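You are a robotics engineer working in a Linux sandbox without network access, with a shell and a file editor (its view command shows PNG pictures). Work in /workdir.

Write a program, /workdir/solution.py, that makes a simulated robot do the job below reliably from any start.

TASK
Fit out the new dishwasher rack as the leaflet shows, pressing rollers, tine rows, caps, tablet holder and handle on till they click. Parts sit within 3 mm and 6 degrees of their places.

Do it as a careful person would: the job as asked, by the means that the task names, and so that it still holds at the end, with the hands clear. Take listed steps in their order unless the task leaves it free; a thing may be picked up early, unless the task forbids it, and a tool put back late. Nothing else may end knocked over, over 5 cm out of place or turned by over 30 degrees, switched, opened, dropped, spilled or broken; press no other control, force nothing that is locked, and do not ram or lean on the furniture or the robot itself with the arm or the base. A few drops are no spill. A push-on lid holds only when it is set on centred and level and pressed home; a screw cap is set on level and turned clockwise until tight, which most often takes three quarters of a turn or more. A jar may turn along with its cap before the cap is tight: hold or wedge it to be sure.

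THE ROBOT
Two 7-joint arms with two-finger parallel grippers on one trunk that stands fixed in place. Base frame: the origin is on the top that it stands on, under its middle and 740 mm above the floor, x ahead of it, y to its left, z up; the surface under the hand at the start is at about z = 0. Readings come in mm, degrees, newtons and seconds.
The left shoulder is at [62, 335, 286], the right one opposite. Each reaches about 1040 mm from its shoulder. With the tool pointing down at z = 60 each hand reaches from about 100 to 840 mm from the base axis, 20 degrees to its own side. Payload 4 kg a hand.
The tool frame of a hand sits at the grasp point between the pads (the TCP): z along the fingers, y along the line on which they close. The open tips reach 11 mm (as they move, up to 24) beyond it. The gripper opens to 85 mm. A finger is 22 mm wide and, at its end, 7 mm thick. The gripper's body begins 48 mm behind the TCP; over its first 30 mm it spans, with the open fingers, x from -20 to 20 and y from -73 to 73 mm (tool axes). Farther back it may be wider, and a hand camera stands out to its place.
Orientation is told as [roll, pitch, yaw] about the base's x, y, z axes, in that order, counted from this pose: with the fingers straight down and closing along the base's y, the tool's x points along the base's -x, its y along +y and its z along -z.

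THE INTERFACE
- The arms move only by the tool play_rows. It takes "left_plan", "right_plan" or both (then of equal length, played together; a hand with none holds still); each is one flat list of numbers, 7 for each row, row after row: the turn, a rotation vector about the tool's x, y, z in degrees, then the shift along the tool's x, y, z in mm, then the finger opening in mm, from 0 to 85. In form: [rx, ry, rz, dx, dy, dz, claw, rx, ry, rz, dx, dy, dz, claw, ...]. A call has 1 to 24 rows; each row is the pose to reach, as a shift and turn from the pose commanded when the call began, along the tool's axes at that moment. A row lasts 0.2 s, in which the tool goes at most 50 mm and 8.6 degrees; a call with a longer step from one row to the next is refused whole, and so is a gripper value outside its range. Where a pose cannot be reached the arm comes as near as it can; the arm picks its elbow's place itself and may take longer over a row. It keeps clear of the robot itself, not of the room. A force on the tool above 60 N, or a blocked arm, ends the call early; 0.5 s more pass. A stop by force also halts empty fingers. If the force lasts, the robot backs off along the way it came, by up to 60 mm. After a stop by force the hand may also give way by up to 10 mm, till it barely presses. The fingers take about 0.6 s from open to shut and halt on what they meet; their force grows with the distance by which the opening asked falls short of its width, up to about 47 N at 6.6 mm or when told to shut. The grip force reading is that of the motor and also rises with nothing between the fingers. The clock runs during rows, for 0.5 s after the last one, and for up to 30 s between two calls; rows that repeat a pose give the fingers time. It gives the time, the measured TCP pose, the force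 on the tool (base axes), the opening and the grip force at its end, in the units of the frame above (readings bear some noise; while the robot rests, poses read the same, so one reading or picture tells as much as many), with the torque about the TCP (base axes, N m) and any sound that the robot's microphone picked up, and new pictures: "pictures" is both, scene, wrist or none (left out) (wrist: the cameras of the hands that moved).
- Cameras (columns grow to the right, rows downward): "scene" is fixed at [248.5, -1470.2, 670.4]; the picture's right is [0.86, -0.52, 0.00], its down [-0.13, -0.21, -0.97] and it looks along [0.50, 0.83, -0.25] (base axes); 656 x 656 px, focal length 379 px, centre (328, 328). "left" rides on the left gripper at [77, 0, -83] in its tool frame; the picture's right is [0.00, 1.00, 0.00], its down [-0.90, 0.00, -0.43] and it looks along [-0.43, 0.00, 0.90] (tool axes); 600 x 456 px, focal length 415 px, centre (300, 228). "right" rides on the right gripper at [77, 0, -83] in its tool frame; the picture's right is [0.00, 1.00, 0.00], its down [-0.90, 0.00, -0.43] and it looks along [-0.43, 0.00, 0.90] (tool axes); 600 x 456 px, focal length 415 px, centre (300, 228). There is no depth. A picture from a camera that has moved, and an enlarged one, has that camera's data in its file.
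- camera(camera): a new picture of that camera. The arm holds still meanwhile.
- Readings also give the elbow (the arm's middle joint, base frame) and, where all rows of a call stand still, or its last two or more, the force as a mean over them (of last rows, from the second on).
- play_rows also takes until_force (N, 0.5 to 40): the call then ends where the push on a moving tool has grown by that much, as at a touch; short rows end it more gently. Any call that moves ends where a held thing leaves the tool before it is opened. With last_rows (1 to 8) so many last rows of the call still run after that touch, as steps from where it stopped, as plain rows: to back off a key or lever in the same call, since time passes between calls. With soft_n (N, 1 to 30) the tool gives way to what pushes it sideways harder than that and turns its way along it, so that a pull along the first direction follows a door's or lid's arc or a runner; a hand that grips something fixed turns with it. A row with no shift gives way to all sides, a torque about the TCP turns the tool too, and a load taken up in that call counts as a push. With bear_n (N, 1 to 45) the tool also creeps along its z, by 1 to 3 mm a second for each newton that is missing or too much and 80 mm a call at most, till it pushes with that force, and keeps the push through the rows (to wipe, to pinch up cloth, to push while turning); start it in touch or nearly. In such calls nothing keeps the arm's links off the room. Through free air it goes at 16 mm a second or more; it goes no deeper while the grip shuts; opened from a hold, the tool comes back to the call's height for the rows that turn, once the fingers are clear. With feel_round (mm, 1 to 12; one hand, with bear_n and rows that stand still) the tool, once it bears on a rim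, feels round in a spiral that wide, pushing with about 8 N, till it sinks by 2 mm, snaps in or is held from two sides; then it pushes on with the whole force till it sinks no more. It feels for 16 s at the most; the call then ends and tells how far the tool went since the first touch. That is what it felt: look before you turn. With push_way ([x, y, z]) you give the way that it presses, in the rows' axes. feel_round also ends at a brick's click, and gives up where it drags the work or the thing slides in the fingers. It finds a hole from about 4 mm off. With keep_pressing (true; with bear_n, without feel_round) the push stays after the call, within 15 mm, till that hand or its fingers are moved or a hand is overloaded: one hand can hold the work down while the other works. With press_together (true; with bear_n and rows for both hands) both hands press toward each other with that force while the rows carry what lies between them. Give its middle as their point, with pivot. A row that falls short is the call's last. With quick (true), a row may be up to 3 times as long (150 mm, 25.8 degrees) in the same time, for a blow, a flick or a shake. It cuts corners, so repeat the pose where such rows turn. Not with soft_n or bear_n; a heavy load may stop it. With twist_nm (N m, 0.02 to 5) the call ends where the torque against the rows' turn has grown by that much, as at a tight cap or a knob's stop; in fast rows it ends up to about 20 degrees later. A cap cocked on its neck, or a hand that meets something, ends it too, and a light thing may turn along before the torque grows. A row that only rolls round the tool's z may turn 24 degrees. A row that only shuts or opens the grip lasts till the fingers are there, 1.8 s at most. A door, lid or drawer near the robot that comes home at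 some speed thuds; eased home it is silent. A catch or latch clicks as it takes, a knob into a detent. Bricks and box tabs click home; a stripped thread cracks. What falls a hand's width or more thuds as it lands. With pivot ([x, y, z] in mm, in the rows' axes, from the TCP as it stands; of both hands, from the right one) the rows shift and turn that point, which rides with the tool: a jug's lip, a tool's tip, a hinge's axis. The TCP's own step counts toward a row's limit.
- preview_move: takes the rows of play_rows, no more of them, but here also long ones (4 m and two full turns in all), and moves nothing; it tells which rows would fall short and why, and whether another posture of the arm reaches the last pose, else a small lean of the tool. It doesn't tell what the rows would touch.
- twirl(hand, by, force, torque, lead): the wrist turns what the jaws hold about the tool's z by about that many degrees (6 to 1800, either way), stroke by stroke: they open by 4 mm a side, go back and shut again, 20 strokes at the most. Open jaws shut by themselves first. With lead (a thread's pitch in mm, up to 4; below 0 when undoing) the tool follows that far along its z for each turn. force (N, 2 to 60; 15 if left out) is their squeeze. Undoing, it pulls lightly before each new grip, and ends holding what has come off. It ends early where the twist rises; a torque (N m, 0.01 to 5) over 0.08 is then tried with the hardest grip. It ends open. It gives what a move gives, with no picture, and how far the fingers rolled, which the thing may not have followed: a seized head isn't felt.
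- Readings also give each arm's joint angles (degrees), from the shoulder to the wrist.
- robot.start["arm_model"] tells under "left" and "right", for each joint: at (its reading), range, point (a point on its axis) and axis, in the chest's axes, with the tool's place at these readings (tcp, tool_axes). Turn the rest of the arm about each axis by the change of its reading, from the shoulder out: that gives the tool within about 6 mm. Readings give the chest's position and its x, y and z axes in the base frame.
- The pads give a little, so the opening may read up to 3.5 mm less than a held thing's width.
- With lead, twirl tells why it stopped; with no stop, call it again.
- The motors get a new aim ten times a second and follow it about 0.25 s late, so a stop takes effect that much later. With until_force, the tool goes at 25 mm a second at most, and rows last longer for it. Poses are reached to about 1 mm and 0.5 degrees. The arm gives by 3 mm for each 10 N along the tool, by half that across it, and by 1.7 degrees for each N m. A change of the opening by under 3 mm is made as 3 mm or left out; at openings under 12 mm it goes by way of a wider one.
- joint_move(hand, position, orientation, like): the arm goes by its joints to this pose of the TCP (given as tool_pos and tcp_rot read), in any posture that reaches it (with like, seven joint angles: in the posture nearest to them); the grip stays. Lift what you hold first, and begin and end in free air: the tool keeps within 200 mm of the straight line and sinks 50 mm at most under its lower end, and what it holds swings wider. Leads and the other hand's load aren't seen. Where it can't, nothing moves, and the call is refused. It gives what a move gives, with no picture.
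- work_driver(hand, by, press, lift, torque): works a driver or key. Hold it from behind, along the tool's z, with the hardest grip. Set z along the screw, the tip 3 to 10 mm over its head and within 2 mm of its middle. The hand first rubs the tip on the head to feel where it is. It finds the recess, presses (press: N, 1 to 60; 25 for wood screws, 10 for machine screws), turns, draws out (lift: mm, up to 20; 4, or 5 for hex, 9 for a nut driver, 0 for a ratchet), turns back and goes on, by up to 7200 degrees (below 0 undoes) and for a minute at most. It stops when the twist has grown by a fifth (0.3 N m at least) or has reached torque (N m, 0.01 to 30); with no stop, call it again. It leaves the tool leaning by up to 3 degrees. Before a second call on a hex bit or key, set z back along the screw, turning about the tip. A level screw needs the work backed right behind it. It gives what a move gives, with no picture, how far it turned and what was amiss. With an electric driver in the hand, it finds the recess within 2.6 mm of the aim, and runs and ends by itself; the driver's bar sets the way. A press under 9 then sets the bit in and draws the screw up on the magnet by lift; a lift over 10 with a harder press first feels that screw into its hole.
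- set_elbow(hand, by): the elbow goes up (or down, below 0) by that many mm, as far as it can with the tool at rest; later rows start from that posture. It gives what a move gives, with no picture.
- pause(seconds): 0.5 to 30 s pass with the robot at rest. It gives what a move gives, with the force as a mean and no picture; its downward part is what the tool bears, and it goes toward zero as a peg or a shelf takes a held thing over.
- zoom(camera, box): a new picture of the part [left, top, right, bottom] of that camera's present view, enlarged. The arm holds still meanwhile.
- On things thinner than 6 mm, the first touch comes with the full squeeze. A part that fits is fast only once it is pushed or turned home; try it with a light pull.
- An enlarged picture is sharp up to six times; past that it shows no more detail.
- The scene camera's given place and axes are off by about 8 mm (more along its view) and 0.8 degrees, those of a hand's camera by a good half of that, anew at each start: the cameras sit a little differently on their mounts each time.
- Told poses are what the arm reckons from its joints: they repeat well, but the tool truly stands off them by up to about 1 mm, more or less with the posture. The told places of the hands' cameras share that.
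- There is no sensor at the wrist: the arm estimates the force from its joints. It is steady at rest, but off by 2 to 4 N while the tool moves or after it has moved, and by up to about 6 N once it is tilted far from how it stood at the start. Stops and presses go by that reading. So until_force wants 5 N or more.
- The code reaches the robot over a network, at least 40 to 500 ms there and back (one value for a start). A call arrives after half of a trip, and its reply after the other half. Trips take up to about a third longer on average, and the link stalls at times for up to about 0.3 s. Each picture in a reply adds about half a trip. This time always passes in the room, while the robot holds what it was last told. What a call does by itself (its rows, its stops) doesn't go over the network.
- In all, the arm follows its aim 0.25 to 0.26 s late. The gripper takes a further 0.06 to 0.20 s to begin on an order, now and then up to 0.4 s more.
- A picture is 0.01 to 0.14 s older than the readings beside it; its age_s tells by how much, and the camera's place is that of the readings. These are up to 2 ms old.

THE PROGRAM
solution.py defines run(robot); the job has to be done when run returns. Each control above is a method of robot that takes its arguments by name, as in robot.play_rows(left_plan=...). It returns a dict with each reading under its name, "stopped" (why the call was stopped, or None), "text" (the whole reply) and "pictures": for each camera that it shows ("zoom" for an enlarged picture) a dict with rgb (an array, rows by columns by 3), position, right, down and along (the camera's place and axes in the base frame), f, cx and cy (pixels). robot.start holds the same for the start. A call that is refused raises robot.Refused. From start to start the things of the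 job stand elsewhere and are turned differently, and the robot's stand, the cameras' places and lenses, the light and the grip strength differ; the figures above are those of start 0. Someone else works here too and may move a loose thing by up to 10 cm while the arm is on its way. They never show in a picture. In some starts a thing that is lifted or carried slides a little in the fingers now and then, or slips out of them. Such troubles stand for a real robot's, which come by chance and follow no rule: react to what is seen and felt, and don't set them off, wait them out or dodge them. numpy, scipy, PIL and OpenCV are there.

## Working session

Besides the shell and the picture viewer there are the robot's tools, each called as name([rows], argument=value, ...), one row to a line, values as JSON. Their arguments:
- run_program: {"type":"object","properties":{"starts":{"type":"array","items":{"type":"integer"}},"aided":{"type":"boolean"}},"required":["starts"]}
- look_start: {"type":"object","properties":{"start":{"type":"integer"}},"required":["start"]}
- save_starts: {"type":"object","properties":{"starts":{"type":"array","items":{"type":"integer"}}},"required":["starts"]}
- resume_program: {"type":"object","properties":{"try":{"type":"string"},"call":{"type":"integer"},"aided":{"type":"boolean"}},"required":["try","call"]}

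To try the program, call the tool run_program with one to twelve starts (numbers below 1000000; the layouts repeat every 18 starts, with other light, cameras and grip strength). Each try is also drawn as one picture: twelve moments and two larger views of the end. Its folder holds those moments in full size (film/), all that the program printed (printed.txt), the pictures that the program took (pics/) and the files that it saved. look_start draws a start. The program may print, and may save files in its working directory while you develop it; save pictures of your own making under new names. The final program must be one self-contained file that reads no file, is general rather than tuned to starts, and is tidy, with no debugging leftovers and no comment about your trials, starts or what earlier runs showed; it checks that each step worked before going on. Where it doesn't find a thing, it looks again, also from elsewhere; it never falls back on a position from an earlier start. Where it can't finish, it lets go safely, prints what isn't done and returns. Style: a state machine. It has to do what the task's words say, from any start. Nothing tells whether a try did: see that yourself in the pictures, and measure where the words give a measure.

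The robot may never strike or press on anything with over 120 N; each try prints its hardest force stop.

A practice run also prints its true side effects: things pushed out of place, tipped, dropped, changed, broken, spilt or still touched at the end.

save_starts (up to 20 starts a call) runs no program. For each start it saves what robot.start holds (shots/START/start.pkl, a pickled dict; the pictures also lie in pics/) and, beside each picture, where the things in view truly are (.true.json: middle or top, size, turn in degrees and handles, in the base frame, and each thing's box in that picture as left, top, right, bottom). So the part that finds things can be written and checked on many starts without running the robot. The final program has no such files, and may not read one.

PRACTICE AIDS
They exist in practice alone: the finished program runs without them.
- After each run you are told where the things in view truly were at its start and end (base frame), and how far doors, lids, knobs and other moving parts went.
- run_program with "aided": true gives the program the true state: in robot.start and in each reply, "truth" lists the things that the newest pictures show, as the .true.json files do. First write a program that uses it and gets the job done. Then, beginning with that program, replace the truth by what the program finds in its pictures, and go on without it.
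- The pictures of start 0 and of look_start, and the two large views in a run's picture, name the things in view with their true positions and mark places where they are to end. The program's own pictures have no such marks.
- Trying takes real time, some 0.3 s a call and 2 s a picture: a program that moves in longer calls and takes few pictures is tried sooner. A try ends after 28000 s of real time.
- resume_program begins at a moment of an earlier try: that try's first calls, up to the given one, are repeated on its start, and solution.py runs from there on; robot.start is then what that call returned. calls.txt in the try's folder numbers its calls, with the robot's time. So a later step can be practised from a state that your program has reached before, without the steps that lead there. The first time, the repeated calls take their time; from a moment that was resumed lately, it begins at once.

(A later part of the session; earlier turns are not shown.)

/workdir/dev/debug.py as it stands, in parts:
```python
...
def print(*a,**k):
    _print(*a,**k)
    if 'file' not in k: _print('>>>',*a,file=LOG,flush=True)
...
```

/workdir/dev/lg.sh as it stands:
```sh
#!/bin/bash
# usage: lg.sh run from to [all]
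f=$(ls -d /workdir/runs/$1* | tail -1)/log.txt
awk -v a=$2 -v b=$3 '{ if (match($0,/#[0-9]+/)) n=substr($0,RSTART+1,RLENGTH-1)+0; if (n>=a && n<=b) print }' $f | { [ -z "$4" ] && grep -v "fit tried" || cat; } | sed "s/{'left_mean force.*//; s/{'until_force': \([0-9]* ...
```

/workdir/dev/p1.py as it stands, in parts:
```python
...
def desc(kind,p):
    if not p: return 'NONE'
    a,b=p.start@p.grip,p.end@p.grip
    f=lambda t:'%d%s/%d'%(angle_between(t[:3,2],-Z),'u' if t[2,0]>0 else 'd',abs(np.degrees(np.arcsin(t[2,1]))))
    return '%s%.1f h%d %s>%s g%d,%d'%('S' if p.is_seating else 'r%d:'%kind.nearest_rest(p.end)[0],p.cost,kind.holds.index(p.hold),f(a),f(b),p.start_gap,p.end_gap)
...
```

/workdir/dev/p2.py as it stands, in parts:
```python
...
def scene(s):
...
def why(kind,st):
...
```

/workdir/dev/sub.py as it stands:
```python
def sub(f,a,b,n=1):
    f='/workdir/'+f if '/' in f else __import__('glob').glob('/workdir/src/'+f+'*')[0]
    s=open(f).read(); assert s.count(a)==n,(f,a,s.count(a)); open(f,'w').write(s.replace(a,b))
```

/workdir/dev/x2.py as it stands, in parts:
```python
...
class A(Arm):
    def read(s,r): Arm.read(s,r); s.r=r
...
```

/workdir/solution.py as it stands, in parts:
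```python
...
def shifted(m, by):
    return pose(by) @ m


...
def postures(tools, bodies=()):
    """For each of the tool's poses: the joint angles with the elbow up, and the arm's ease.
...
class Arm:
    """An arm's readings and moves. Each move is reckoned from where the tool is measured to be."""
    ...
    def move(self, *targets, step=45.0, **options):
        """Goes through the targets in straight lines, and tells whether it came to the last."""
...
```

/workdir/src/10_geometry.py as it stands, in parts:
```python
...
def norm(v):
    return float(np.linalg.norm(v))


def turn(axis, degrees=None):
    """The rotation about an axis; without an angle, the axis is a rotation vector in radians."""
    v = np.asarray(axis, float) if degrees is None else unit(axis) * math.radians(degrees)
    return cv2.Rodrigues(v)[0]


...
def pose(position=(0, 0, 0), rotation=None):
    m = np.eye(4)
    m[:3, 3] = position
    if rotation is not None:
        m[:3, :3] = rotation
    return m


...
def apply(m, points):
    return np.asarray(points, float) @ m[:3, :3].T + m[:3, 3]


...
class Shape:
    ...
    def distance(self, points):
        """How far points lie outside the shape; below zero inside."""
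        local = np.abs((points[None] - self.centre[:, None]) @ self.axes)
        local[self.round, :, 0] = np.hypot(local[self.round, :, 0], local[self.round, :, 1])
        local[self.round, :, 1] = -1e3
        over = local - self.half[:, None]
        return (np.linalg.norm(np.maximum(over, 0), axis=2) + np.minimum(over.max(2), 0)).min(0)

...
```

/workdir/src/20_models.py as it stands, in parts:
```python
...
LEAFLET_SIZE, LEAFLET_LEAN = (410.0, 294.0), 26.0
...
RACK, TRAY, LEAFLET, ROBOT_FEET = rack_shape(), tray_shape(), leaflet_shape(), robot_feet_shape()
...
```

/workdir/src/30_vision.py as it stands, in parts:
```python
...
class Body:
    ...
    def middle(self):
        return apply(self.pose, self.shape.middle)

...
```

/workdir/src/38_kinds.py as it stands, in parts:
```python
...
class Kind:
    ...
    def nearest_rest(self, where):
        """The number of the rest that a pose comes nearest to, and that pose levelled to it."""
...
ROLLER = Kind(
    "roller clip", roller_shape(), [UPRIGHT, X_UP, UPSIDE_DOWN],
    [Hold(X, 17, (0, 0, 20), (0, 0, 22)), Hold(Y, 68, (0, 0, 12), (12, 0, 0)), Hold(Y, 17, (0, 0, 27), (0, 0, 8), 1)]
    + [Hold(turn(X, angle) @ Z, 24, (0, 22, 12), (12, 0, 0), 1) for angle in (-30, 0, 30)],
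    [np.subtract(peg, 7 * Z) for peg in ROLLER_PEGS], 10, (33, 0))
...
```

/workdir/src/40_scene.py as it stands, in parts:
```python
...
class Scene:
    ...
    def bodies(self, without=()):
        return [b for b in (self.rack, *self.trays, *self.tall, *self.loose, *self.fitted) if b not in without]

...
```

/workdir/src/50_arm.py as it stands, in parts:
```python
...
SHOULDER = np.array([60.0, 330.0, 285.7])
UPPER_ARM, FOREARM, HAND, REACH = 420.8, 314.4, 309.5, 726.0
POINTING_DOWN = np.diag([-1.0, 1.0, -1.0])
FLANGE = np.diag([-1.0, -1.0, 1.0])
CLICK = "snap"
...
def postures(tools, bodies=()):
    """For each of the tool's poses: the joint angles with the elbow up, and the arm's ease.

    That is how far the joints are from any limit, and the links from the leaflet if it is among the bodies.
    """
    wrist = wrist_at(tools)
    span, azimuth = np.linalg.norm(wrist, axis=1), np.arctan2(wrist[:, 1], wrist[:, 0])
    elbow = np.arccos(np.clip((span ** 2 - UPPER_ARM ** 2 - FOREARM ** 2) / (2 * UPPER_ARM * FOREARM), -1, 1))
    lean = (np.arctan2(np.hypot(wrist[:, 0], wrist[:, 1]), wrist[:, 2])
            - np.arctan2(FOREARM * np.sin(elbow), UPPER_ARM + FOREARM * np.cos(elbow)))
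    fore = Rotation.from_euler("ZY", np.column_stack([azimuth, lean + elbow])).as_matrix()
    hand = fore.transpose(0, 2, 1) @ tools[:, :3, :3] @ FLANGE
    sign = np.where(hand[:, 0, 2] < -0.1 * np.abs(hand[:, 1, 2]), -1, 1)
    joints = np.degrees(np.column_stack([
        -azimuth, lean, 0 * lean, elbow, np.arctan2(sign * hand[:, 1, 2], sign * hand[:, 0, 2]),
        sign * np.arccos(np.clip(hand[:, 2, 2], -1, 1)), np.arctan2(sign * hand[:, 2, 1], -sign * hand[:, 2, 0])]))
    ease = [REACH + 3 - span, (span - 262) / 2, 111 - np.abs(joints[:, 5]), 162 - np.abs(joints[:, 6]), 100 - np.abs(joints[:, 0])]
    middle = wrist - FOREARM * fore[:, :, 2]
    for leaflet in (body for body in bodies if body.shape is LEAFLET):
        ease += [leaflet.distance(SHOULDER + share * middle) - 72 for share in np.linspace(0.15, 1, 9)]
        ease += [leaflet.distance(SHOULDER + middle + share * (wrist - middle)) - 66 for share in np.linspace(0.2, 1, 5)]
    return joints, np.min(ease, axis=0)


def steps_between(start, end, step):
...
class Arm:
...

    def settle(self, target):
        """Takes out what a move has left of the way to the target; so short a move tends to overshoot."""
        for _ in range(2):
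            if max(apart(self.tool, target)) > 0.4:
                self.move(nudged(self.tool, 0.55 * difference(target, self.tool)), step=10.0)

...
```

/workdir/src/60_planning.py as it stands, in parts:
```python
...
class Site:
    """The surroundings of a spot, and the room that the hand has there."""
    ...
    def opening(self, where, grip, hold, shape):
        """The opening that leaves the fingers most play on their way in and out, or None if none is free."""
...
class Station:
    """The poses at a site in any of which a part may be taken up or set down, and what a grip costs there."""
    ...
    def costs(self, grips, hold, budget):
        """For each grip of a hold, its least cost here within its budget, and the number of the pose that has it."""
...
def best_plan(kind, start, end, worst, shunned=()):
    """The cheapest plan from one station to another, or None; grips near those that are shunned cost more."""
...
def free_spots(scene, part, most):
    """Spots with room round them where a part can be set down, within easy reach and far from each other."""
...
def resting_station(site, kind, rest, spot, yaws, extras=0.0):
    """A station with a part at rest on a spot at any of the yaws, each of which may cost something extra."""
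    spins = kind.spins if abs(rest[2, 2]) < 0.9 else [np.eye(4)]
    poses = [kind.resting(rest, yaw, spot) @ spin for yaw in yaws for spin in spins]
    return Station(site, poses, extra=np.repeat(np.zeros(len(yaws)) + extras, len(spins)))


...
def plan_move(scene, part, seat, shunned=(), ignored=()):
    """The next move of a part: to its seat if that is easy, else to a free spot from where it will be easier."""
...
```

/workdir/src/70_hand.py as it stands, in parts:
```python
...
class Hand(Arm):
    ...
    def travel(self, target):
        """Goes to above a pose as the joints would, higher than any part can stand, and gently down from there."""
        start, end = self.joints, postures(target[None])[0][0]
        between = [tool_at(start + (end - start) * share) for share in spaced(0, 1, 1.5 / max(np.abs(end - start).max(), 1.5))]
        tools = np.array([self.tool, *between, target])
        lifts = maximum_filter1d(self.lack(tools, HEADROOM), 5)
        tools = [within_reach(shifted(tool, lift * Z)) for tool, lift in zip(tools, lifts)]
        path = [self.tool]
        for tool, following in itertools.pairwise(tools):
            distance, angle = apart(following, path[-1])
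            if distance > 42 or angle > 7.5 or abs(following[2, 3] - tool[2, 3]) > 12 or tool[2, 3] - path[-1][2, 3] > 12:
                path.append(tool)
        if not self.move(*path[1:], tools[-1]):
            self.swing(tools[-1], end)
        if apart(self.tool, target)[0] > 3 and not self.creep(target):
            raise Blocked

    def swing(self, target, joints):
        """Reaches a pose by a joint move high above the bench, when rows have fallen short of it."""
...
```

run_program(starts=[13,3,2,17], aided=true)

```text
start 13: the program crashed; ended at 303 s after 158 calls; force stops 0; side effects: rack leaflet is still touched; picture: runs/022_start13/film.png
truly, at the start (base frame, mm): wire rack frame middle [503.0, 353.0, 44.0], turned 45.0 degrees; cutlery holder middle [652.0, 539.0, 35.0], turned 45.0 degrees; cutlery divider middle [712.0, 598.0, 45.0], turned 45.0 degrees; tine row middle [371.0, -10.0, 30.0], turned 45.0 degrees; tine row middle [334.0, 26.0, 30.0], turned 45.0 degrees; tine row middle [298.0, 63.0, 30.0], turned 45.0 degrees; tine row middle [265.0, 117.0, 12.0], turned 39.0 degrees; rack handle middle [129.0, 220.0, 9.0], turned -154.0 degrees; roller clip middle [752.0, 420.0, 21.0], turned 45.0 degrees; roller clip middle [791.0, 459.0, 21.0], turned 45.0 degrees; roller clip middle [830.0, 497.0, 21.0], turned 45.0 degrees; roller clip middle [767.0, 708.0, 21.0], turned -11.0 degrees; prong cap middle [473.0, 71.0, 11.0], turned 74.0 degrees; prong cap middle [283.0, 247.0, 11.0], turned 78.0 degrees; prong cap middle [474.0, 24.0, 7.0], turned -135.0 degrees; prong cap middle [437.0, 99.0, 11.0], turned -49.0 degrees
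truly, at the end (base frame, mm): wire rack frame middle [503.0, 353.0, 44.0], turned 45.0 degrees; cutlery holder middle [652.0, 539.0, 35.0], turned 45.0 degrees; cutlery divider middle [712.0, 598.0, 45.0], turned 45.0 degrees; tine row middle [371.0, -10.0, 30.0], turned 45.0 degrees; tine row middle [334.0, 26.0, 30.0], turned 45.0 degrees; tine row middle [298.0, 63.0, 30.0], turned 45.0 degrees; tine row middle [265.0, 117.0, 12.0], turned 39.0 degrees; rack handle middle [129.0, 220.0, 9.0], turned -154.0 degrees; roller clip middle [752.0, 420.0, 21.0], turned 45.0 degrees; roller clip middle [791.0, 459.0, 21.0], turned 45.0 degrees; roller clip middle [830.0, 497.0, 21.0], turned 45.0 degrees; roller clip middle [767.0, 708.0, 21.0], turned -11.0 degrees; prong cap middle [473.0, 71.0, 11.0], turned 74.0 degrees; prong cap middle [283.0, 247.0, 11.0], turned 78.0 degrees; prong cap middle [474.0, 24.0, 7.0], turned -135.0 degrees; prong cap middle [437.0, 99.0, 11.0], turned -49.0 degrees
HIT 56 [-56.5, 55.2, 5.2, 26.8, 2.9, 47.0, 84.2] [-58.0, 56.0, 2.9, 24.5, 0.9, 49.5, 87.3] []
HIT 62 [-56.9, 62.2, 2.6, 24.4, 5.7, 43.0, 83.6] [-58.4, 62.3, -0.3, 23.5, 3.5, 44.4, 86.7] []
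HIT 67 [-56.7, 67.0, 1.8, 25.0, 8.5, 37.7, 81.9] [-58.3, 67.1, -1.6, 24.1, 6.2, 38.6, 85.5] []
HIT 72 [-14.6, 72.4, -8.4, 23.9, 10.2, 33.9, 87.2] None ['the left upper arm leant on something, up to 11 N']
Traceback (most recent call last):
  File "solution.py", line 2066, in run
    a.move(*[T(z,lean) for z in np.arange(az-3,12,-3)],step=30.0)
    ~~~~~~^^^^^^^^^^^^^^^^^^^^^^^^^^^^^^^^^^^^^^^^^^^^^^^^^^^^^^^
  File "solution.py", line 1266, in move
    rows.append(rows[-1])
                ~~~~^^^^
IndexError: list index out of range

start 3: the program ran to its end; ended at 374 s after 222 calls; force stops 0; side effects: rack leaflet is still touched; picture: runs/022_start3/film.png
truly, at the start (base frame, mm): wire rack frame middle [463.0, 385.0, 44.0], turned 45.0 degrees; cutlery holder middle [663.0, 529.0, 35.0], turned 45.0 degrees; cutlery divider middle [722.0, 589.0, 45.0], turned 45.0 degrees; tine row middle [371.0, -10.0, 30.0], turned 45.0 degrees; tine row middle [334.0, 26.0, 30.0], turned 45.0 degrees; tine row middle [298.0, 63.0, 30.0], turned 45.0 degrees; tine row middle [261.0, 100.0, 30.0], turned 45.0 degrees; rack handle middle [198.0, 168.0, 13.0], turned 55.0 degrees; roller clip middle [764.0, 410.0, 21.0], turned 45.0 degrees; roller clip middle [802.0, 449.0, 21.0], turned 45.0 degrees; roller clip middle [841.0, 488.0, 21.0], turned 45.0 degrees; roller clip middle [800.0, 708.0, 9.0], turned -143.0 degrees; prong cap middle [451.0, 62.0, 11.0], turned -125.0 degrees; prong cap middle [445.0, 117.0, 11.0], turned -137.0 degrees; prong cap middle [342.0, 190.0, 11.0], turned 80.0 degrees; prong cap middle [281.0, 202.0, 11.0], turned 72.0 degrees
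truly, at the end (base frame, mm): wire rack frame middle [463.0, 385.0, 44.0], turned 45.0 degrees; cutlery holder middle [663.0, 529.0, 35.0], turned 45.0 degrees; cutlery divider middle [722.0, 589.0, 45.0], turned 45.0 degrees; tine row middle [371.0, -10.0, 30.0], turned 45.0 degrees; tine row middle [334.0, 26.0, 30.0], turned 45.0 degrees; tine row middle [298.0, 63.0, 30.0], turned 45.0 degrees; tine row middle [261.0, 100.0, 30.0], turned 45.0 degrees; rack handle middle [198.0, 168.0, 13.0], turned 55.0 degrees; roller clip middle [764.0, 410.0, 21.0], turned 45.0 degrees; roller clip middle [802.0, 449.0, 21.0], turned 45.0 degrees; roller clip middle [841.0, 488.0, 21.0], turned 45.0 degrees; roller clip middle [800.0, 708.0, 9.0], turned -143.0 degrees; prong cap middle [342.0, 190.0, 11.0], turned 80.0 degrees; tablet holder middle [744.0, 659.0, 18.0], turned -74.0 degrees; parts tray middle [756.0, 538.0, 6.0], turned 45.0 degrees; tea towel middle [931.0, 838.0, 12.0], its own corners [[933.0, 639.0, 1.0], [1092.0, 824.0, 1.0], [930.0, 1018.0, 1.0], [768.0, 852.0, 1.0]], 48% lying open
HIT 56 [-55.9, 55.8, 7.5, 25.1, 0.9, 48.8, 85.2] [-57.8, 56.1, 4.8, 23.8, -1.7, 50.1, 88.4] []
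HIT 62 [-56.4, 62.2, 4.4, 24.4, 4.5, 43.1, 83.6] [-58.2, 62.0, 1.0, 24.3, 1.9, 43.5, 87.5] []
HIT 67 [-56.2, 66.6, 3.2, 26.3, 8.0, 36.3, 81.8] [-58.0, 67.0, -0.6, 24.5, 5.3, 38.0, 85.2] []
HIT 72 [-56.6, 71.6, 1.4, 26.3, 10.5, 31.5, 81.2] [-58.1, 72.3, -2.0, 23.9, 8.3, 33.7, 83.9] []
HIT 77 [-26.5, 77.7, -8.6, 23.0, 11.5, 29.7, 86.4] [-25.7, 77.1, -8.6, 24.5, 11.5, 28.5, 86.0] ['the left upper arm leant on something, up to 6 N']

start 2: the program ran to its end; ended at 395 s after 232 calls; force stops 0; side effects: none; picture: runs/022_start2/film.png
truly, at the start (base frame, mm): wire rack frame middle [485.0, 359.0, 44.0], turned 44.0 degrees; cutlery holder middle [663.0, 529.0, 35.0], turned 45.0 degrees; cutlery divider middle [723.0, 588.0, 45.0], turned 45.0 degrees; tine row middle [364.0, -16.0, 30.0], turned 42.0 degrees; tine row middle [329.0, 23.0, 30.0], turned 42.0 degrees; tine row middle [295.0, 61.0, 30.0], turned 42.0 degrees; tine row middle [260.0, 100.0, 30.0], turned 42.0 degrees; rack handle middle [199.0, 131.0, 15.0], turned 42.0 degrees; roller clip middle [764.0, 410.0, 21.0], turned 45.0 degrees; roller clip middle [803.0, 449.0, 21.0], turned 45.0 degrees; roller clip middle [841.0, 488.0, 21.0], turned 45.0 degrees; roller clip middle [925.0, 597.0, 9.0], turned -96.0 degrees; prong cap middle [446.0, 64.0, 14.0], turned 42.0 degrees; prong cap middle [445.0, 106.0, 11.0], turned -60.0 degrees; prong cap middle [409.0, 147.0, 11.0], turned -63.0 degrees; prong cap middle [366.0, 151.0, 11.0], turned -99.0 degrees
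truly, at the end (base frame, mm): wire rack frame middle [485.0, 359.0, 44.0], turned 44.0 degrees; cutlery holder middle [663.0, 529.0, 35.0], turned 45.0 degrees; cutlery divider middle [723.0, 588.0, 45.0], turned 45.0 degrees; tine row middle [364.0, -16.0, 30.0], turned 42.0 degrees; tine row middle [329.0, 23.0, 30.0], turned 42.0 degrees; tine row middle [295.0, 61.0, 30.0], turned 42.0 degrees; tine row middle [260.0, 100.0, 30.0], turned 42.0 degrees; rack handle middle [199.0, 131.0, 15.0], turned 42.0 degrees; roller clip middle [764.0, 410.0, 21.0], turned 45.0 degrees; roller clip middle [803.0, 449.0, 21.0], turned 45.0 degrees; roller clip middle [841.0, 488.0, 21.0], turned 45.0 degrees; roller clip middle [925.0, 597.0, 9.0], turned -96.0 degrees; tablet holder middle [769.0, 664.0, 18.0], turned 167.0 degrees; parts tray middle [757.0, 537.0, 6.0], turned 45.0 degrees; tea towel middle [931.0, 837.0, 12.0], its own corners [[934.0, 638.0, 1.0], [1092.0, 823.0, 1.0], [930.0, 1018.0, 1.0], [768.0, 851.0, 1.0]], 48% lying open
HIT 56 [-56.0, 56.0, 7.7, 24.4, 0.0, 49.6, 85.8] [-57.5, 56.1, 5.7, 23.9, -2.0, 49.9, 88.2] []
HIT 62 [-56.2, 62.0, 4.8, 24.4, 4.0, 43.3, 83.6] [-58.0, 62.3, 1.5, 23.5, 1.7, 44.4, 87.6] []
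HIT 67 [-56.7, 67.1, 2.4, 24.2, 6.9, 38.5, 82.1] [-58.2, 67.4, -0.8, 23.3, 4.9, 39.6, 86.3] []
HIT 72 [-56.5, 71.7, 1.6, 26.1, 10.1, 31.5, 81.4] [-58.1, 72.7, -2.1, 22.4, 7.7, 35.1, 84.2] []
HIT 77 [-36.6, 77.6, -8.3, 23.0, 10.6, 29.9, 87.0] [-35.4, 77.6, -7.8, 23.0, 10.7, 29.8, 86.0] ['the left upper arm leant on something, up to 10 N']

start 17: the program crashed; ended at 317 s after 175 calls; force stops 0; side effects: rack leaflet is still touched; picture: runs/022_start17/film.png
truly, at the start (base frame, mm): wire rack frame middle [512.0, 335.0, 44.0], turned 124.0 degrees; cutlery holder middle [630.0, 536.0, 35.0], turned 43.0 degrees; cutlery divider middle [692.0, 593.0, 45.0], turned 43.0 degrees; tine row middle [371.0, -11.0, 30.0], turned 45.0 degrees; tine row middle [334.0, 26.0, 30.0], turned 45.0 degrees; tine row middle [294.0, 46.0, 12.0], turned -136.0 degrees; tine row middle [261.0, 100.0, 30.0], turned 45.0 degrees; rack handle middle [198.0, 127.0, 15.0], turned 45.0 degrees; roller clip middle [727.0, 414.0, 21.0], turned 43.0 degrees; roller clip middle [767.0, 452.0, 21.0], turned 43.0 degrees; roller clip middle [807.0, 489.0, 21.0], turned 43.0 degrees; roller clip middle [766.0, 757.0, 9.0], turned 7.0 degrees; prong cap middle [338.0, 254.0, 7.0], turned 128.0 degrees; prong cap middle [327.0, 190.0, 11.0], turned -170.0 degrees; prong cap middle [291.0, 175.0, 11.0], turned 18.0 degrees; prong cap middle [421.0, 88.0, 11.0], turned 118.0 degrees
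truly, at the end (base frame, mm): wire rack frame middle [512.0, 335.0, 44.0], turned 124.0 degrees; cutlery holder middle [630.0, 536.0, 35.0], turned 43.0 degrees; cutlery divider middle [692.0, 593.0, 45.0], turned 43.0 degrees; tine row middle [371.0, -11.0, 30.0], turned 45.0 degrees; tine row middle [334.0, 26.0, 30.0], turned 45.0 degrees; tine row middle [294.0, 46.0, 12.0], turned -136.0 degrees; tine row middle [261.0, 100.0, 30.0], turned 45.0 degrees; rack handle middle [198.0, 127.0, 15.0], turned 45.0 degrees; roller clip middle [727.0, 414.0, 21.0], turned 43.0 degrees; roller clip middle [767.0, 452.0, 21.0], turned 43.0 degrees; roller clip middle [807.0, 489.0, 21.0], turned 43.0 degrees; roller clip middle [766.0, 757.0, 9.0], turned 7.0 degrees; tablet holder middle [806.0, 600.0, 18.0], turned 20.0 degrees; parts tray middle [724.0, 541.0, 6.0], turned 43.0 degrees; tea towel middle [931.0, 837.0, 12.0], its own corners [[934.0, 638.0, 1.0], [1092.0, 823.0, 1.0], [930.0, 1018.0, 1.0], [768.0, 851.0, 1.0]], 48% lying open; brown carton back bottom flap middle [803.0, 731.0, -219.0], turned to 0.0 degrees (shut 90.0, open 0.0)
truly, parts that move: brown carton back bottom flap turns from 90 (shut) to 0 (open) degrees: 0 at the start, 0 to 0 on the way, 0 at the end
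HIT 56 [-56.3, 55.8, 7.0, 25.1, 0.0, 48.6, 86.0] [-57.6, 56.5, 5.3, 22.9, -1.8, 50.8, 88.1] []
HIT 62 [-56.3, 62.3, 4.5, 23.8, 4.2, 43.9, 83.9] [-58.1, 61.9, 1.2, 24.5, 1.8, 43.5, 87.7] []
HIT 67 [-56.7, 67.6, 2.1, 22.9, 7.0, 39.7, 82.4] [-58.3, 67.2, -1.1, 23.8, 5.0, 38.9, 86.6] []
HIT 72 [-28.2, 72.8, -6.6, 22.4, 8.2, 35.2, 87.2] [-27.3, 72.2, -6.6, 24.1, 8.5, 33.8, 87.4] ['the left upper arm leant on something, up to 5 N']
HIT 77 [-14.4, 77.6, -7.5, 23.1, 10.0, 29.7, 86.9] None ['the left upper arm leant on something, up to 4 N']
Traceback (most recent call last):
  File "solution.py", line 2066, in run
    a.move(*[T(z,lean) for z in np.arange(az-3,12,-3)],step=30.0)
    ~~~~~~^^^^^^^^^^^^^^^^^^^^^^^^^^^^^^^^^^^^^^^^^^^^^^^^^^^^^^^
  File "solution.py", line 1266, in move
    rows.append(rows[-1])
                ~~~~^^^^
IndexError: list index out of range
```

```bash
cd /workdir && cat > /tmp/a.py <<'E'
import sys; sys.argv=['x']; __name__='m'
exec(open('/workdir/dev/p2.py').read())
def rep(s,j,tag):
    L=Ls[s]; up=turn(Z,-j[0])@turn(Y,j[1])
    r=np.arange(0,421,3.); D=L.distance(SHOULDER+r[:,None]*up[:,2])
    # nearest point of the board's top edge in the upper arm's frame
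    e=apply(L.pose,np.linspace(-205,205,200)[:,None]*X+turn(X,-LEAFLET_LEAN)@(0,1.5,294)); loc=(e-SHOULDER)@up
    k=np.hypot(loc[:,0],loc[:,1]).argmin()
    print(s,tag,j[:2],'D %.0f @%d'%(D.min(),r[D.argmin()]),'edge pts (down,left,along):',loc[k],' corner',loc[0], loc[30],loc[60])
Ls={s:scene(s).tall[-1] for s in (13,3,2,17)}
rep(13,[-14.6,72.4],'HIT'); rep(3,[-26.5,77.7],'HIT'); rep(3,[-25.7,77.1],'free'); rep(2,[-36.6,77.6],'HIT'); rep(2,[-35.4,77.6],'free'); rep(17,[-28.2,72.8],'HIT'); rep(17,[-27.3,72.2],'free'); rep(17,[-14.4,77.6],'HIT')
for s,lean in ((13,67),(13,62),(3,72),(2,72),(17,67)):
    ds=[(Ls[s].distance(SHOULDER+np.arange(0,421,3.)[:,None]*(turn(Z,az)@turn(Y,lean))[:,2]).min(),az) for az in range(13,57)]
    rep(s,[-min(ds)[1],lean],'passed')
E
python3 /tmp/a.py
```

```text
13 HIT [-14.6, 72.4] D 55 @81 edge pts (down,left,along): [48.4 28.  79.6]  corner [48.4 28.  79.6] [ 62.3  69.4 123.4] [ 76.2 110.7 167.2]
3 HIT [-26.5, 77.7] D 59 @66 edge pts (down,left,along): [37.6 46.8 66.5]  corner [37.6 46.8 66.5] [ 48.4  81.1 116.8] [ 59.3 115.3 167.1]
3 free [-25.7, 77.1] D 60 @66 edge pts (down,left,along): [38.1 47.8 65.5]  corner [38.1 47.8 65.5] [ 49.4  82.8 115.2] [ 60.7 117.8 164.9]
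2 HIT [-36.6, 77.6] D 64 @114 edge pts (down,left,along): [ 48.5  43.5 114.9]  corner [ 48.5  43.5 114.9] [ 61.5  53.2 174.5] [ 74.5  62.9 234.2]
2 free [-35.4, 77.6] D 65 @114 edge pts (down,left,along): [ 48.3  46.1 113.9]  corner [ 48.3  46.1 113.9] [ 61.2  57.  173.4] [ 74.2  68.  232.8]
17 HIT [-28.2, 72.8] D 59 @75 edge pts (down,left,along): [46.2 37.8 73.7]  corner [46.2 37.8 73.7] [ 62.9  62.5 127.8] [ 79.6  87.2 182. ]
17 free [-27.3, 72.2] D 60 @72 edge pts (down,left,along): [46.8 39.2 72.6]  corner [46.8 39.2 72.6] [ 63.9  64.7 126.2] [ 81.1  90.3 179.8]
17 HIT [-14.4, 77.6] D 67 @66 edge pts (down,left,along): [37.4 56.8 66.1]  corner [37.4 56.8 66.1] [ 47.9  94.3 114.1] [ 58.4 131.7 162.1]
13 passed [-31, 67] D 57 @78 edge pts (down,left,along): [57.3  1.3 78.6]  corner [57.3  1.3 78.6] [ 79.1  28.  129.9] [100.9  54.7 181.3]
13 passed [-31, 62] D 64 @75 edge pts (down,left,along): [64.   1.3 73.3]  corner [64.   1.3 73.3] [ 90.1  28.  122.6] [116.3  54.7 171.8]
3 passed [-56, 72] D 48 @75 edge pts (down,left,along): [48.2  4.8 75.4]  corner [48.2  4.8 75.4] [ 67.2   9.3 134. ] [ 86.1  13.8 192.7]
2 passed [-56, 72] D 61 @117 edge pts (down,left,along): [ 61.8   0.3 116.7]  corner [ 61.8   0.3 116.7] [ 80.5 -10.8 174.6] [ 99.1 -22.  232.4]
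17 passed [-52, 67] D 56 @75 edge pts (down,left,along): [56.5  0.7 76.1]  corner [56.5  0.7 76.1] [ 80.7   0.4 133. ] [104.8   0.1 189.9]
```

```bash
cd /workdir && grep -h LINK runs/018*/log.txt | sed 's/\[/ /; s/\]//' | awk '{b=int($6/10)*10; c[b]++} END{for(k in c) print k,c[k]}' | sort -n | tr '\n' ';'; echo; dev/lg.sh 018_start1 140 166 | grep -v "fit\|camera" | cut -c1-110 | paste -sd' ' | sed 's/ #/\n#/g; s/F\[[^]]*\]//g' | cut -c1-200
```

```text
-70 3;-60 8;-50 33;-40 36;-30 3;-20 39;-10 4;20 67;30 50;40 15;50 8;

#141 play n=24 p[497.5 434.7 160.8]  w85.2/0   LINK 142 j[-46.5 30.2 -50.2 111.2 43.5 43.5 100.8]  truth cutlery divider [-0. -0.2 1. ] 0 mine 1 [14.0, 96.0] == choose
#142 t=276 cpu=22 == inspect
#142 t=276 cpu=22 
#143 play n=13 p[175.3 183.7 133.5]  w85.2/0  
#144 play u7 n=9 p[175.8 183.8 97.3]  w85.2/0   LINK 150 j[ -8.8 33.4 -44.7 134.3 4.6 41. 35.4] 
#146 play n=24 p[102.9 164.2 127.1]  w85.2/0   LINK 164 j[ 30.1 39.1 -78.3 134.1 38.9 64.4 83.7] 
#147 play u7 n=5 p[103.3 164.2 108. ]  w85.2/0   LINK 165 j[ 33.1 41.2 -74.3 135.6 42.3 61.4 80.8]  truth rack handle [ 0.1 -0.9 -0.6] 90 mine 90 [0.0, 17.0] == prepare
#148 t=289 cpu=23  plan S9.3 h1 29d/0>60u/0 g85,85 part-in-tool [-2.5 0. 11.4] pick [128. 184.6 17. ] place [557.6 305.3 71.1] == grasp
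#148 t=289 cpu=25 
#149 play n=24 p[ 91.5 221.2 218.4]  w85.2/0  
#150 play n=17 p[128.8 183.7 116.8]  w85.2/0  
#151 play u7 n=9 p[127.8 185.5 77.3]  w85.2/0  
#153 play n=1 p[127.9 185.3 77.4]  w85.2/0  
#154 play u7 n=9 p[128.1 185.2 41.9]  w85.2/0  
#155 play u7 n=8 p[127.8 184. 17.3]  w85.2/0  
#156 play n=2 p[128. 184.4 17.3]  w85.2/0  
#157 play n=2 p[127.8 184.4 17.3]  w85.2/0  
#158 play n=1 p[128. 184.3 18. ]  w84.9/39  
#159 play u15 n=4 p[128. 184.4 32.6]  w84.9/39  == carry
#159 t=313 cpu=25 
#160 play n=19 p[557.6 305.6 127.8]  w84.9/39   LINK 75 j[-69.7 69.8 -65.8 123.4 20.9 -2.1 62.9] 
#161 play u7 n=6 p[557. 305. 105.]  w84.9/39   LINK 69 j[-68.7 72.2 -63. 123.8 22.3 -4.9 64.1] == align
#162 t=319 cpu=25 
#163 play u7 n=5 p[558.3 306.4 88.4]  w84.9/39   LINK 69 j[-67. 72. -61.1 122.4 22.3 -3.8 64. ] == insert
#164 t=321 cpu=25 
#165 play n=3 p[558.2 306. 83.4]  w84.9/39   LINK 70 j[-66.2 71.4 -60.1 122.3 22.1 -4.2 63.9] 
#166 play u7 n=12 p[557.4 306.1 73.6]  w84.9/39 TOUCH row 11  LINK 68 j[-65.8 72.4 -59.1 122.2 22.7 -5. 64.2]  off goal [-0.4 0.1 2.3 -0.2 -0.1 -0.2] == press
#166 t=325 cpu=25
```

```bash
cd /workdir && cat > dev/x2.py <<'E'
np.set_printoptions(precision=1,suppress=True,linewidth=200)
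class A(Arm):
    def read(s,r): Arm.read(s,r); s.r=r
def run(robot):
    a=A(robot,'left'); a.gap=76.0
    def show(k): print(k,a.r['t'],a.joints,a.tool[:3,3],a.r['left_elbow'],postures(a.tool[None])[0][0],a.stopped)
    show('start')
    for by in (30,300,300):
        try:
            r=robot.set_elbow(hand='left',by=by); a.read(r); show(by); print(r['text'][:150].replace('\n','|'), r['text'][-200:].replace('\n','|'))
        except robot.Refused as e: print('refused',e)
    t=a.tool
    a.move(shifted(t,(0,0,50))); show('up')
    a.move(shifted(t,(-100,-150,50))); show('side')
    a.move(shifted(t,(0,0,50))); show('back')
E
cat src/*.py dev/x2.py > solution.py
```

```text
(no output)
```

resume_program(try="018_start1", call=160)

```text
start 1: the program ran to its end; ended at 330 s after 6 calls; force stops 0; side effects: rk handle is still touched; picture: runs/023_start1/film.png
truly, at the start (base frame, mm): wire rack frame middle [493.0, 372.0, 44.0], turned 45.0 degrees; cutlery holder middle [663.0, 529.0, 35.0], turned 45.0 degrees; cutlery divider middle [723.0, 588.0, 45.0], turned 45.0 degrees; tine row middle [371.0, -11.0, 30.0], turned 45.0 degrees; tine row middle [334.0, 26.0, 30.0], turned 45.0 degrees; tine row middle [298.0, 63.0, 30.0], turned 45.0 degrees; tine row middle [273.0, 97.0, 12.0], turned -142.0 degrees; rack handle middle [122.0, 189.0, 9.0], turned 59.0 degrees; roller clip middle [764.0, 410.0, 21.0], turned 45.0 degrees; roller clip middle [803.0, 449.0, 21.0], turned 45.0 degrees; roller clip middle [841.0, 488.0, 21.0], turned 45.0 degrees; roller clip middle [962.0, 540.0, 9.0], turned 46.0 degrees; prong cap middle [443.0, 117.0, 11.0], turned 162.0 degrees; prong cap middle [350.0, 241.0, 7.0], turned 29.0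 degrees; prong cap middle [420.0, 84.0, 11.0], turned -109.0 degrees; prong cap middle [340.0, 196.0, 11.0], turned 39.0 degrees
truly, at the end (base frame, mm): wire rack frame middle [491.0, 372.0, 44.0], turned 44.0 degrees; cutlery holder middle [531.0, 464.0, 41.0], turned 45.0 degrees; cutlery divider middle [532.0, 464.0, 55.0], turned 44.0 degrees; tine row middle [371.0, -11.0, 30.0], turned 45.0 degrees; tine row middle [334.0, 26.0, 30.0], turned 45.0 degrees; tine row middle [298.0, 63.0, 30.0], turned 45.0 degrees; tine row middle [273.0, 97.0, 12.0], turned -142.0 degrees; rack handle middle [564.0, 298.0, 169.0], turned 45.0 degrees; roller clip middle [764.0, 410.0, 21.0], turned 45.0 degrees; roller clip middle [803.0, 449.0, 21.0], turned 45.0 degrees; roller clip middle [841.0, 488.0, 21.0], turned 45.0 degrees; roller clip middle [962.0, 540.0, 9.0], turned 46.0 degrees; tablet holder middle [599.0, 394.0, 24.0], turned 173.0 degrees; parts tray middle [757.0, 537.0, 6.0], turned 45.0 degrees; leaflet middle [300.0, 556.0, 133.0], turned 35.0 degrees; parts tray middle [311.0, 92.0, 6.0], turned 45.0 degrees
start 317.6 [-69.7  69.8 -65.8 123.4  20.9  -2.1  62.9] [557.5 305.6 127.8] [188.1, 702.1, 436.9] [-28.5  43.7   0.  124.9  81.  -57.7 -13. ] None
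30 320.5 [-67.6  65.4 -60.6 123.4  75.6  -7.2   6.5] [557.6 305.7 127.6] [197.0, 685.1, 465.9] [-28.4  43.7   0.  124.9  81.  -57.6 -13.1] None
t: 320.5|left_tool_pos: [557.6, 305.7, 127.6]|left_tcp_rot: [0.0, 60.1, 134.2]|left_wrist_force: [1.0, -0.5, -0.6]|left_torque: [-0.15, 0.04, 0.12]|le .0|right_joint angles: [19.5, 12.4, 24.5, 94.6, -5.1, 74.2, 96.0]|right_elbow: [149.1, -304.8, 696.1]|chest position: [-0.1, 0.0, 285.7]|chest axes: [[1.0, 0.0, 0.0], [0.0, 1.0, 0.0], [0.0, 0.0, 1.0]]
300 322.9 [-41.2  45.6 -17.5 124.3  82.5 -45.7 -10.9] [557.6 305.2 127.6] [282.3, 530.9, 581.9] [-28.4  43.7   0.  124.8  81.1 -57.6 -13.1] None
t: 322.9|left_tool_pos: [557.6, 305.2, 127.6]|left_tcp_rot: [0.0, 60.1, 134.1]|left_wrist_force: [-0.3, -0.1, -0.1]|left_torque: [-0.03, 0.04, 0.2]|le .1|right_joint angles: [19.6, 12.4, 24.5, 94.6, -5.1, 74.2, 96.0]|right_elbow: [149.1, -304.8, 696.1]|chest position: [-0.1, 0.0, 285.7]|chest axes: [[1.0, 0.0, 0.0], [0.0, 1.0, 0.0], [0.0, 0.0, 1.0]]
300 324.0 [-36.2  44.5 -10.5 124.5  82.1 -50.5 -11.9] [557.6 305.4 127.8] [294.0, 508.2, 587.0] [-28.4  43.6   0.  124.9  81.  -57.6 -13.1] None
t: 324.0|left_tool_pos: [557.6, 305.4, 127.8]|left_tcp_rot: [0.0, 60.1, 134.2]|left_wrist_force: [-0.5, -0.3, -0.1]|left_torque: [-0.03, -0.01, 0.25]| .2|right_joint angles: [19.5, 12.4, 24.5, 94.6, -5.1, 74.2, 96.0]|right_elbow: [149.1, -304.8, 696.1]|chest position: [-0.1, 0.0, 285.7]|chest axes: [[1.0, 0.0, 0.0], [0.0, 1.0, 0.0], [0.0, 0.0, 1.0]]
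up 325.1 [-37.   36.5 -11.5 124.1  87.8 -50.1 -22.7] [557.3 305.5 178.3] [255.9, 483.9, 624.9] [-28.4  35.6   0.  124.4 -93.6  56.7 156.8] None
side 327.6 [-41.   39.1 -40.8 145.   41.6 -39.8  18.3] [475.7 183.  177.6] [252.8, 506.9, 615.1] [-11.2  31.1   0.  146.1  58.3 -58.6  -2.8] None
back 329.6 [-66.9  53.7 -58.6 122.9 100.  -14.3 -26.3] [558.4 306.  177.3] [184.0, 642.0, 538.9] [-28.4  35.8   0.  124.3 -93.8  56.6 157. ] None
```

```bash
cd /workdir && cat > /tmp/e.py <<'E'
exec(open('dev/sub.py').read())
sub('50','''    middle = wrist - FOREARM * fore[:, :, 2]
    for leaflet in (body for body in bodies if body.shape is LEAFLET):
        ease += [leaflet.distance(SHOULDER + share * middle) - 72 for share in np.linspace(0.15, 1, 9)]
        ease += [leaflet.distance(SHOULDER + middle + share * (wrist - middle)) - 66 for share in np.linspace(0.2, 1, 5)]
''','''    middle = wrist - FOREARM * fore[:, :, 2]
    axis = [share * middle for share in np.geomspace(0.15, 1, 10)]
    axis += [point + BULGE * fore[:, :, 1] for point in axis]
    axis += [middle + share * (wrist - middle) + side * BULGE * fore[:, :, 1] for share in np.linspace(0, 1, 6) for side in (-1, 1)]
    for leaflet in (body for body in bodies if body.shape is LEAFLET):
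        ease += [leaflet.distance(SHOULDER + point) - LINK_RADIUS for point in axis]
''')
sub('50','''UPPER_ARM, FOREARM, HAND, REACH = 420.8, 314.4, 309.5, 726.0
''','''UPPER_ARM, FOREARM, HAND, REACH = 420.8, 314.4, 309.5, 726.0
LINK_RADIUS, BULGE = 49.0, 28.0
''')
sub('50','''    def settle(self, target):''','''    def lift_elbow(self):
        """Turns the elbow back to the top if it has drifted aside, the sooner the lower it is."""
        for _ in range(2):
            if abs(self.joints[2]) > np.interp(self.joints[1], (40, 65), (45, 10)):
                self.read(self.robot.set_elbow(hand=self.side, by=300.0))

    def settle(self, target):''')
sub('70','''        if not self.move(*path[1:], tools[-1]):
            self.swing(tools[-1], end)
''','''        path = [*path[1:], tools[-1]]
        for leg in np.array_split(path, math.ceil(len(path) / 12)):
            self.lift_elbow()
            if not self.move(*leg):
                self.swing(tools[-1], end)
                break
        self.lift_elbow()
''')
sub('70','''        start, end = self.joints, postures(target[None])[0][0]
''','''        self.lift_elbow()
        start, end = self.joints, postures(target[None])[0][0]
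''')
sub('70','''            self.lift_elbow()
            if not self.move(*leg):
                self.swing(tools[-1], end)
                break
        self.lift_elbow()
''','''            if not self.move(*leg):
                self.swing(tools[-1], end)
                break
            self.lift_elbow()
''')
E
python3 /tmp/e.py; cat > /tmp/a.py <<'E'
import sys; ST=list(map(int,sys.argv[1:])); sys.argv=['x']; __name__='m'
exec(open('/workdir/dev/p2.py').read())
exec(open('/workdir/dev/p1.py').read().split('\n',2)[2].split('for s in')[0])
for s in ST:
    S=scene(s); k=ROLLER
    P=sorted([b for b in S.loose if b.kind is k],key=lambda b:(k.nearest_rest(b.pose)[0],norm(b.middle()-SHOULDER)))
    part=P[3]
    for b in P[:3]: S.loose.remove(b)
    st=Station(Site(S.bodies([part]),part.middle()),part.pose@k.spins)
    grips,own,holds=k.grips
    print(s,part.middle(),why(k,st))
    for h in range(len(k.holds)):
        m=holds==h; c,_=st.costs(grips[m],k.holds[h],np.inf); c=c+own[m]; o=np.argsort(c)[:3]
        print('  h',h,np.isfinite(c).sum(),c[o],own[m][o],[st.site.opening(st.poses[_[i]],grips[m][i],k.holds[h],k.shape) for i in o if np.isfinite(c[i])])
    print(desc(k,plan_move(S,part,S.rack.pose@k.seats[3])))
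E
python3 /tmp/a.py 3 5 11 13 16 17 | cut -c1-260
```

```text
3 [800.5 709.1   8.4] ['h1 n2122 tip405 fing1691 reach587 link379 palm1412 | tf392 tfr79 tfrp41 all20', 'h2 n74 tip29 fing74 reach0 link0 palm72 | tf29 tfr0 tfrp0 all0', 'h3 n701 tip143 fing199 reach105 link0 palm619 | tf127 tfr22 tfrp16 all0', 'h4 n989 tip149
  h 0 0 [inf inf inf] [0.8 0.5 0.2] []
  h 1 36 [3.4 3.4 3.6] [1.5 1.5 1.5] [76, 76, 76]
  h 2 0 [inf inf inf] [4.6 4.6 4.6] []
  h 3 0 [inf inf inf] [1.  1.2 1.5] []
  h 4 0 [inf inf inf] [1.  1.2 1.5] []
  h 5 0 [inf inf inf] [2.8 2.8 2.8] []
r1:19.8 h1 37u/0>37u/0 g76,76
5 [896.8 537.1  12.4] ['h1 n2122 tip29 fing144 reach656 link656 palm1820 | tf29 tfr0 tfrp0 all0', 'h2 n74 tip33 fing9 reach0 link0 palm72 | tf9 tfr0 tfrp0 all0', 'h3 n701 tip60 fing72 reach105 link105 palm611 | tf41 tfr0 tfrp0 all0', 'h4 n989 tip121 fing183 re
  h 0 0 [inf inf inf] [0.8 0.5 0.2] []
  h 1 0 [inf inf inf] [0.8 0.5 0.2] []
  h 2 0 [inf inf inf] [4.6 4.6 4.6] []
  h 3 0 [inf inf inf] [1.  1.2 1.5] []
  h 4 0 [inf inf inf] [1.  1.2 1.5] []
  h 5 0 [inf inf inf] [2.8 2.8 2.8] []
NONE
11 [990.5 563.    8.4] ['h1 n2122 tip424 fing2122 reach262 link262 palm1702 | tf424 tfr29 tfrp11 all11', 'h2 n74 tip29 fing74 reach0 link0 palm72 | tf29 tfr0 tfrp0 all0', 'h3 n701 tip201 fing701 reach0 link0 palm637 | tf201 tfr0 tfrp0 all0', 'h4 n989 tip278 fi
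  h 0 0 [inf inf inf] [0.8 0.5 0.2] []
  h 1 34 [3.4 3.4 3.4] [1.8 1.8 1.8] [76, 76, 76]
  h 2 0 [inf inf inf] [4.6 4.6 4.6] []
  h 3 0 [inf inf inf] [1.  1.2 1.5] []
  h 4 0 [inf inf inf] [1.  1.2 1.5] []
  h 5 0 [inf inf inf] [2.8 2.8 2.8] []
NONE
13 [766.8 709.1  15.4] ['h0 n2038 tip1206 fing1321 reach331 link0 palm1599 | tf1158 tfr167 tfrp25 all0', 'h1 n1891 tip11 fing1889 reach501 link0 palm1575 | tf11 tfr0 tfrp0 all0', 'h2 n71 tip71 fing71 reach4 link2 palm70 | tf71 tfr4 tfrp4 all2']
  h 0 0 [inf inf inf] [0.8 0.5 0.2] []
  h 1 0 [inf inf inf] [0.8 0.5 0.2] []
  h 2 6 [9.3 9.3 9.3] [5.4 5.4 5.4] [21, 21, 21]
  h 3 0 [inf inf inf] [1.  1.2 1.5] []
  h 4 0 [inf inf inf] [1.  1.2 1.5] []
  h 5 0 [inf inf inf] [2.8 2.8 2.8] []
r0:15.9 h2 54u/12>59u/0 g21,21
16 [827.2 690.8   8.4] ['h1 n2122 tip424 fing1817 reach549 link567 palm1308 | tf424 tfr74 tfrp19 all19', 'h2 n74 tip29 fing74 reach0 link0 palm72 | tf29 tfr0 tfrp0 all0', 'h3 n701 tip154 fing364 reach87 link0 palm628 | tf145 tfr20 tfrp14 all0', 'h4 n989 tip247
  h 0 0 [inf inf inf] [0.8 0.5 0.2] []
  h 1 46 [1.8 1.8 1.9] [1.1 1.1 1.5] [76, 76, 76]
  h 2 0 [inf inf inf] [4.6 4.6 4.6] []
  h 3 0 [inf inf inf] [1.  1.2 1.5] []
  h 4 0 [inf inf inf] [1.  1.2 1.5] []
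  h 5 0 [inf inf inf] [2.8 2.8 2.8] []
NONE
17 [765.4 758.    8.4] ['h1 n2122 tip424 fing2055 reach686 link276 palm1787 | tf424 tfr96 tfrp82 all44', 'h2 n74 tip29 fing73 reach9 link6 palm72 | tf29 tfr0 tfrp0 all0', 'h3 n701 tip201 fing693 reach31 link0 palm637 | tf201 tfr10 tfrp10 all0', 'h4 n989 tip278
  h 0 0 [inf inf inf] [0.8 0.5 0.2] []
  h 1 100 [3.4 3.4 3.4] [1.5 1.5 1.5] [76, 76, 76]
  h 2 0 [inf inf inf] [4.6 4.6 4.6] []
  h 3 0 [inf inf inf] [1.  1.2 1.5] []
  h 4 0 [inf inf inf] [1.  1.2 1.5] []
  h 5 0 [inf inf inf] [2.8 2.8 2.8] []
r0:11.0 h1 60u/0>30d/0 g76,76
```

```bash
cd /workdir && cat > /tmp/a.py <<'E'
import sys; ST=list(map(int,sys.argv[1:])); sys.argv=['x']; __name__='m'
exec(open('/workdir/dev/p2.py').read())
exec(open('/workdir/dev/p1.py').read().split('\n',2)[2].split('for s in')[0])
for s in ST:
    S=scene(s); k=ROLLER
    P=sorted([b for b in S.loose if b.kind is k],key=lambda b:(k.nearest_rest(b.pose)[0],norm(b.middle()-SHOULDER)))
    part=P[3]
    for b in P[:3]: S.loose.remove(b)
    B=S.bodies([part]); start=Station(Site(B,part.middle()),part.pose@k.spins)
    seat=S.rack.pose@k.seats[3]; home=Station(Site(B,seat[:3,3]),seat@k.spins,1.5)
    for spot in free_spots(S,part,3):
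        site=Site(B,spot); print(s,'spot',spot,'span %.0f'%norm(spot[:2]-SHOULDER[:2]))
        lie=resting_station(site,k,k.rests[1],spot,range(0,360,15)); up=resting_station(site,k,k.rests[0],spot,range(0,360,15))
        print('   start>lie',desc(k,best_plan(k,start,lie,35)),'| lie>up',desc(k,best_plan(k,lie,up,35)),'| lie>home',desc(k,best_plan(k,lie,home,35)),'| up>home',desc(k,best_plan(k,up,home,35)))
        print('   ',[ '%d:%s'%(y,desc(k,best_plan(k,resting_station(site,k,k.rests[1],spot,[y]),up,35))[:9]) for y in range(0,360,45)])
        print('   ',[ '%d:%s'%(y,desc(k,best_plan(k,start,resting_station(site,k,k.rests[1],spot,[y]),35))[:9]) for y in range(0,360,45)])
E
python3 /tmp/a.py 11 16 | cut -c1-260
```

```text
11 spot [753.6 429.6   3.6] span 701
   start>lie NONE | lie>up r0:6.4 h1 45d/0>44u/0 g76,76 | lie>home NONE | up>home r0:1.0 h1 7d/0>7d/0 g76,76
    ['0:NONE', '45:NONE', '90:r0:6.4 h1', '135:NONE', '180:NONE', '225:NONE', '270:NONE', '315:NONE']
    ['0:NONE', '45:NONE', '90:NONE', '135:NONE', '180:NONE', '225:NONE', '270:NONE', '315:NONE']
11 spot [825.6 513.6   3.6] span 787
   start>lie r1:4.5 h1 52u/0>52u/0 g76,76 | lie>up r0:4.8 h1 59u/0>30d/0 g76,76 | lie>home NONE | up>home r0:5.2 h1 14u/0>14u/0 g76,82
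    ['0:r0:7.1 h1', '45:r0:4.8 h1', '90:NONE', '135:NONE', '180:NONE', '225:NONE', '270:NONE', '315:NONE']
    ['0:NONE', '45:NONE', '90:NONE', '135:NONE', '180:NONE', '225:r1:4.5 h1', '270:NONE', '315:NONE']
11 spot [465.6 177.6   0. ] span 433
   start>lie r1:5.5 h1 52u/0>52u/0 g76,76 | lie>up r0:7.0 h1 52u/0>37d/0 g76,76 | lie>home NONE | up>home r0:1.0 h1 7d/0>7d/0 g76,76
    ['0:NONE', '45:NONE', '90:r0:7.8 h1', '135:NONE', '180:NONE', '225:NONE', '270:NONE', '315:NONE']
    ['0:NONE', '45:NONE', '90:NONE', '135:NONE', '180:NONE', '225:NONE', '270:r1:6.5 h1', '315:NONE']
16 spot [765.6 453.6   4. ] span 716
   start>lie r1:2.5 h1 29u/0>29u/0 g76,76 | lie>up r0:4.8 h1 59u/0>30d/0 g76,76 | lie>home NONE | up>home r0:0.3 h1 14d/0>15d/0 g76,76
    ['0:r0:6.6 h1', '45:NONE', '90:r0:5.2 h1', '135:NONE', '180:NONE', '225:NONE', '270:NONE', '315:NONE']
    ['0:NONE', '45:NONE', '90:NONE', '135:r1:3.3 h1', '180:r1:3.3 h1', '225:r1:2.5 h1', '270:r1:2.3 h1', '315:NONE']
16 spot [849.6 525.6   4. ] span 813
   start>lie r1:2.5 h1 29u/0>29u/0 g76,76 | lie>up r0:4.8 h1 59u/0>30d/0 g76,76 | lie>home NONE | up>home r0:0.6 h1 22u/0>22u/0 g76,76
    ['0:r0:7.0 h1', '45:r0:4.8 h1', '90:NONE', '135:NONE', '180:NONE', '225:NONE', '270:NONE', '315:r0:7.2 h1']
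    ['0:NONE', '45:NONE', '90:NONE', '135:NONE', '180:r1:2.5 h1', '225:r1:2.5 h1', '270:NONE', '315:NONE']
16 spot [597.6 213.6   0. ] span 550
   start>lie r1:2.5 h1 29u/0>29u/0 g76,76 | lie>up r0:4.9 h1 59u/0>30d/0 g76,76 | lie>home NONE | up>home r0:0.3 h1 14d/0>15d/0 g74,76
    ['0:NONE', '45:NONE', '90:r0:5.3 h1', '135:r0:6.0 h1', '180:r0:6.5 h1', '225:NONE', '270:NONE', '315:NONE']
    ['0:NONE', '45:NONE', '90:NONE', '135:NONE', '180:NONE', '225:NONE', '270:r1:2.5 h1', '315:r1:3.4 h1']
```

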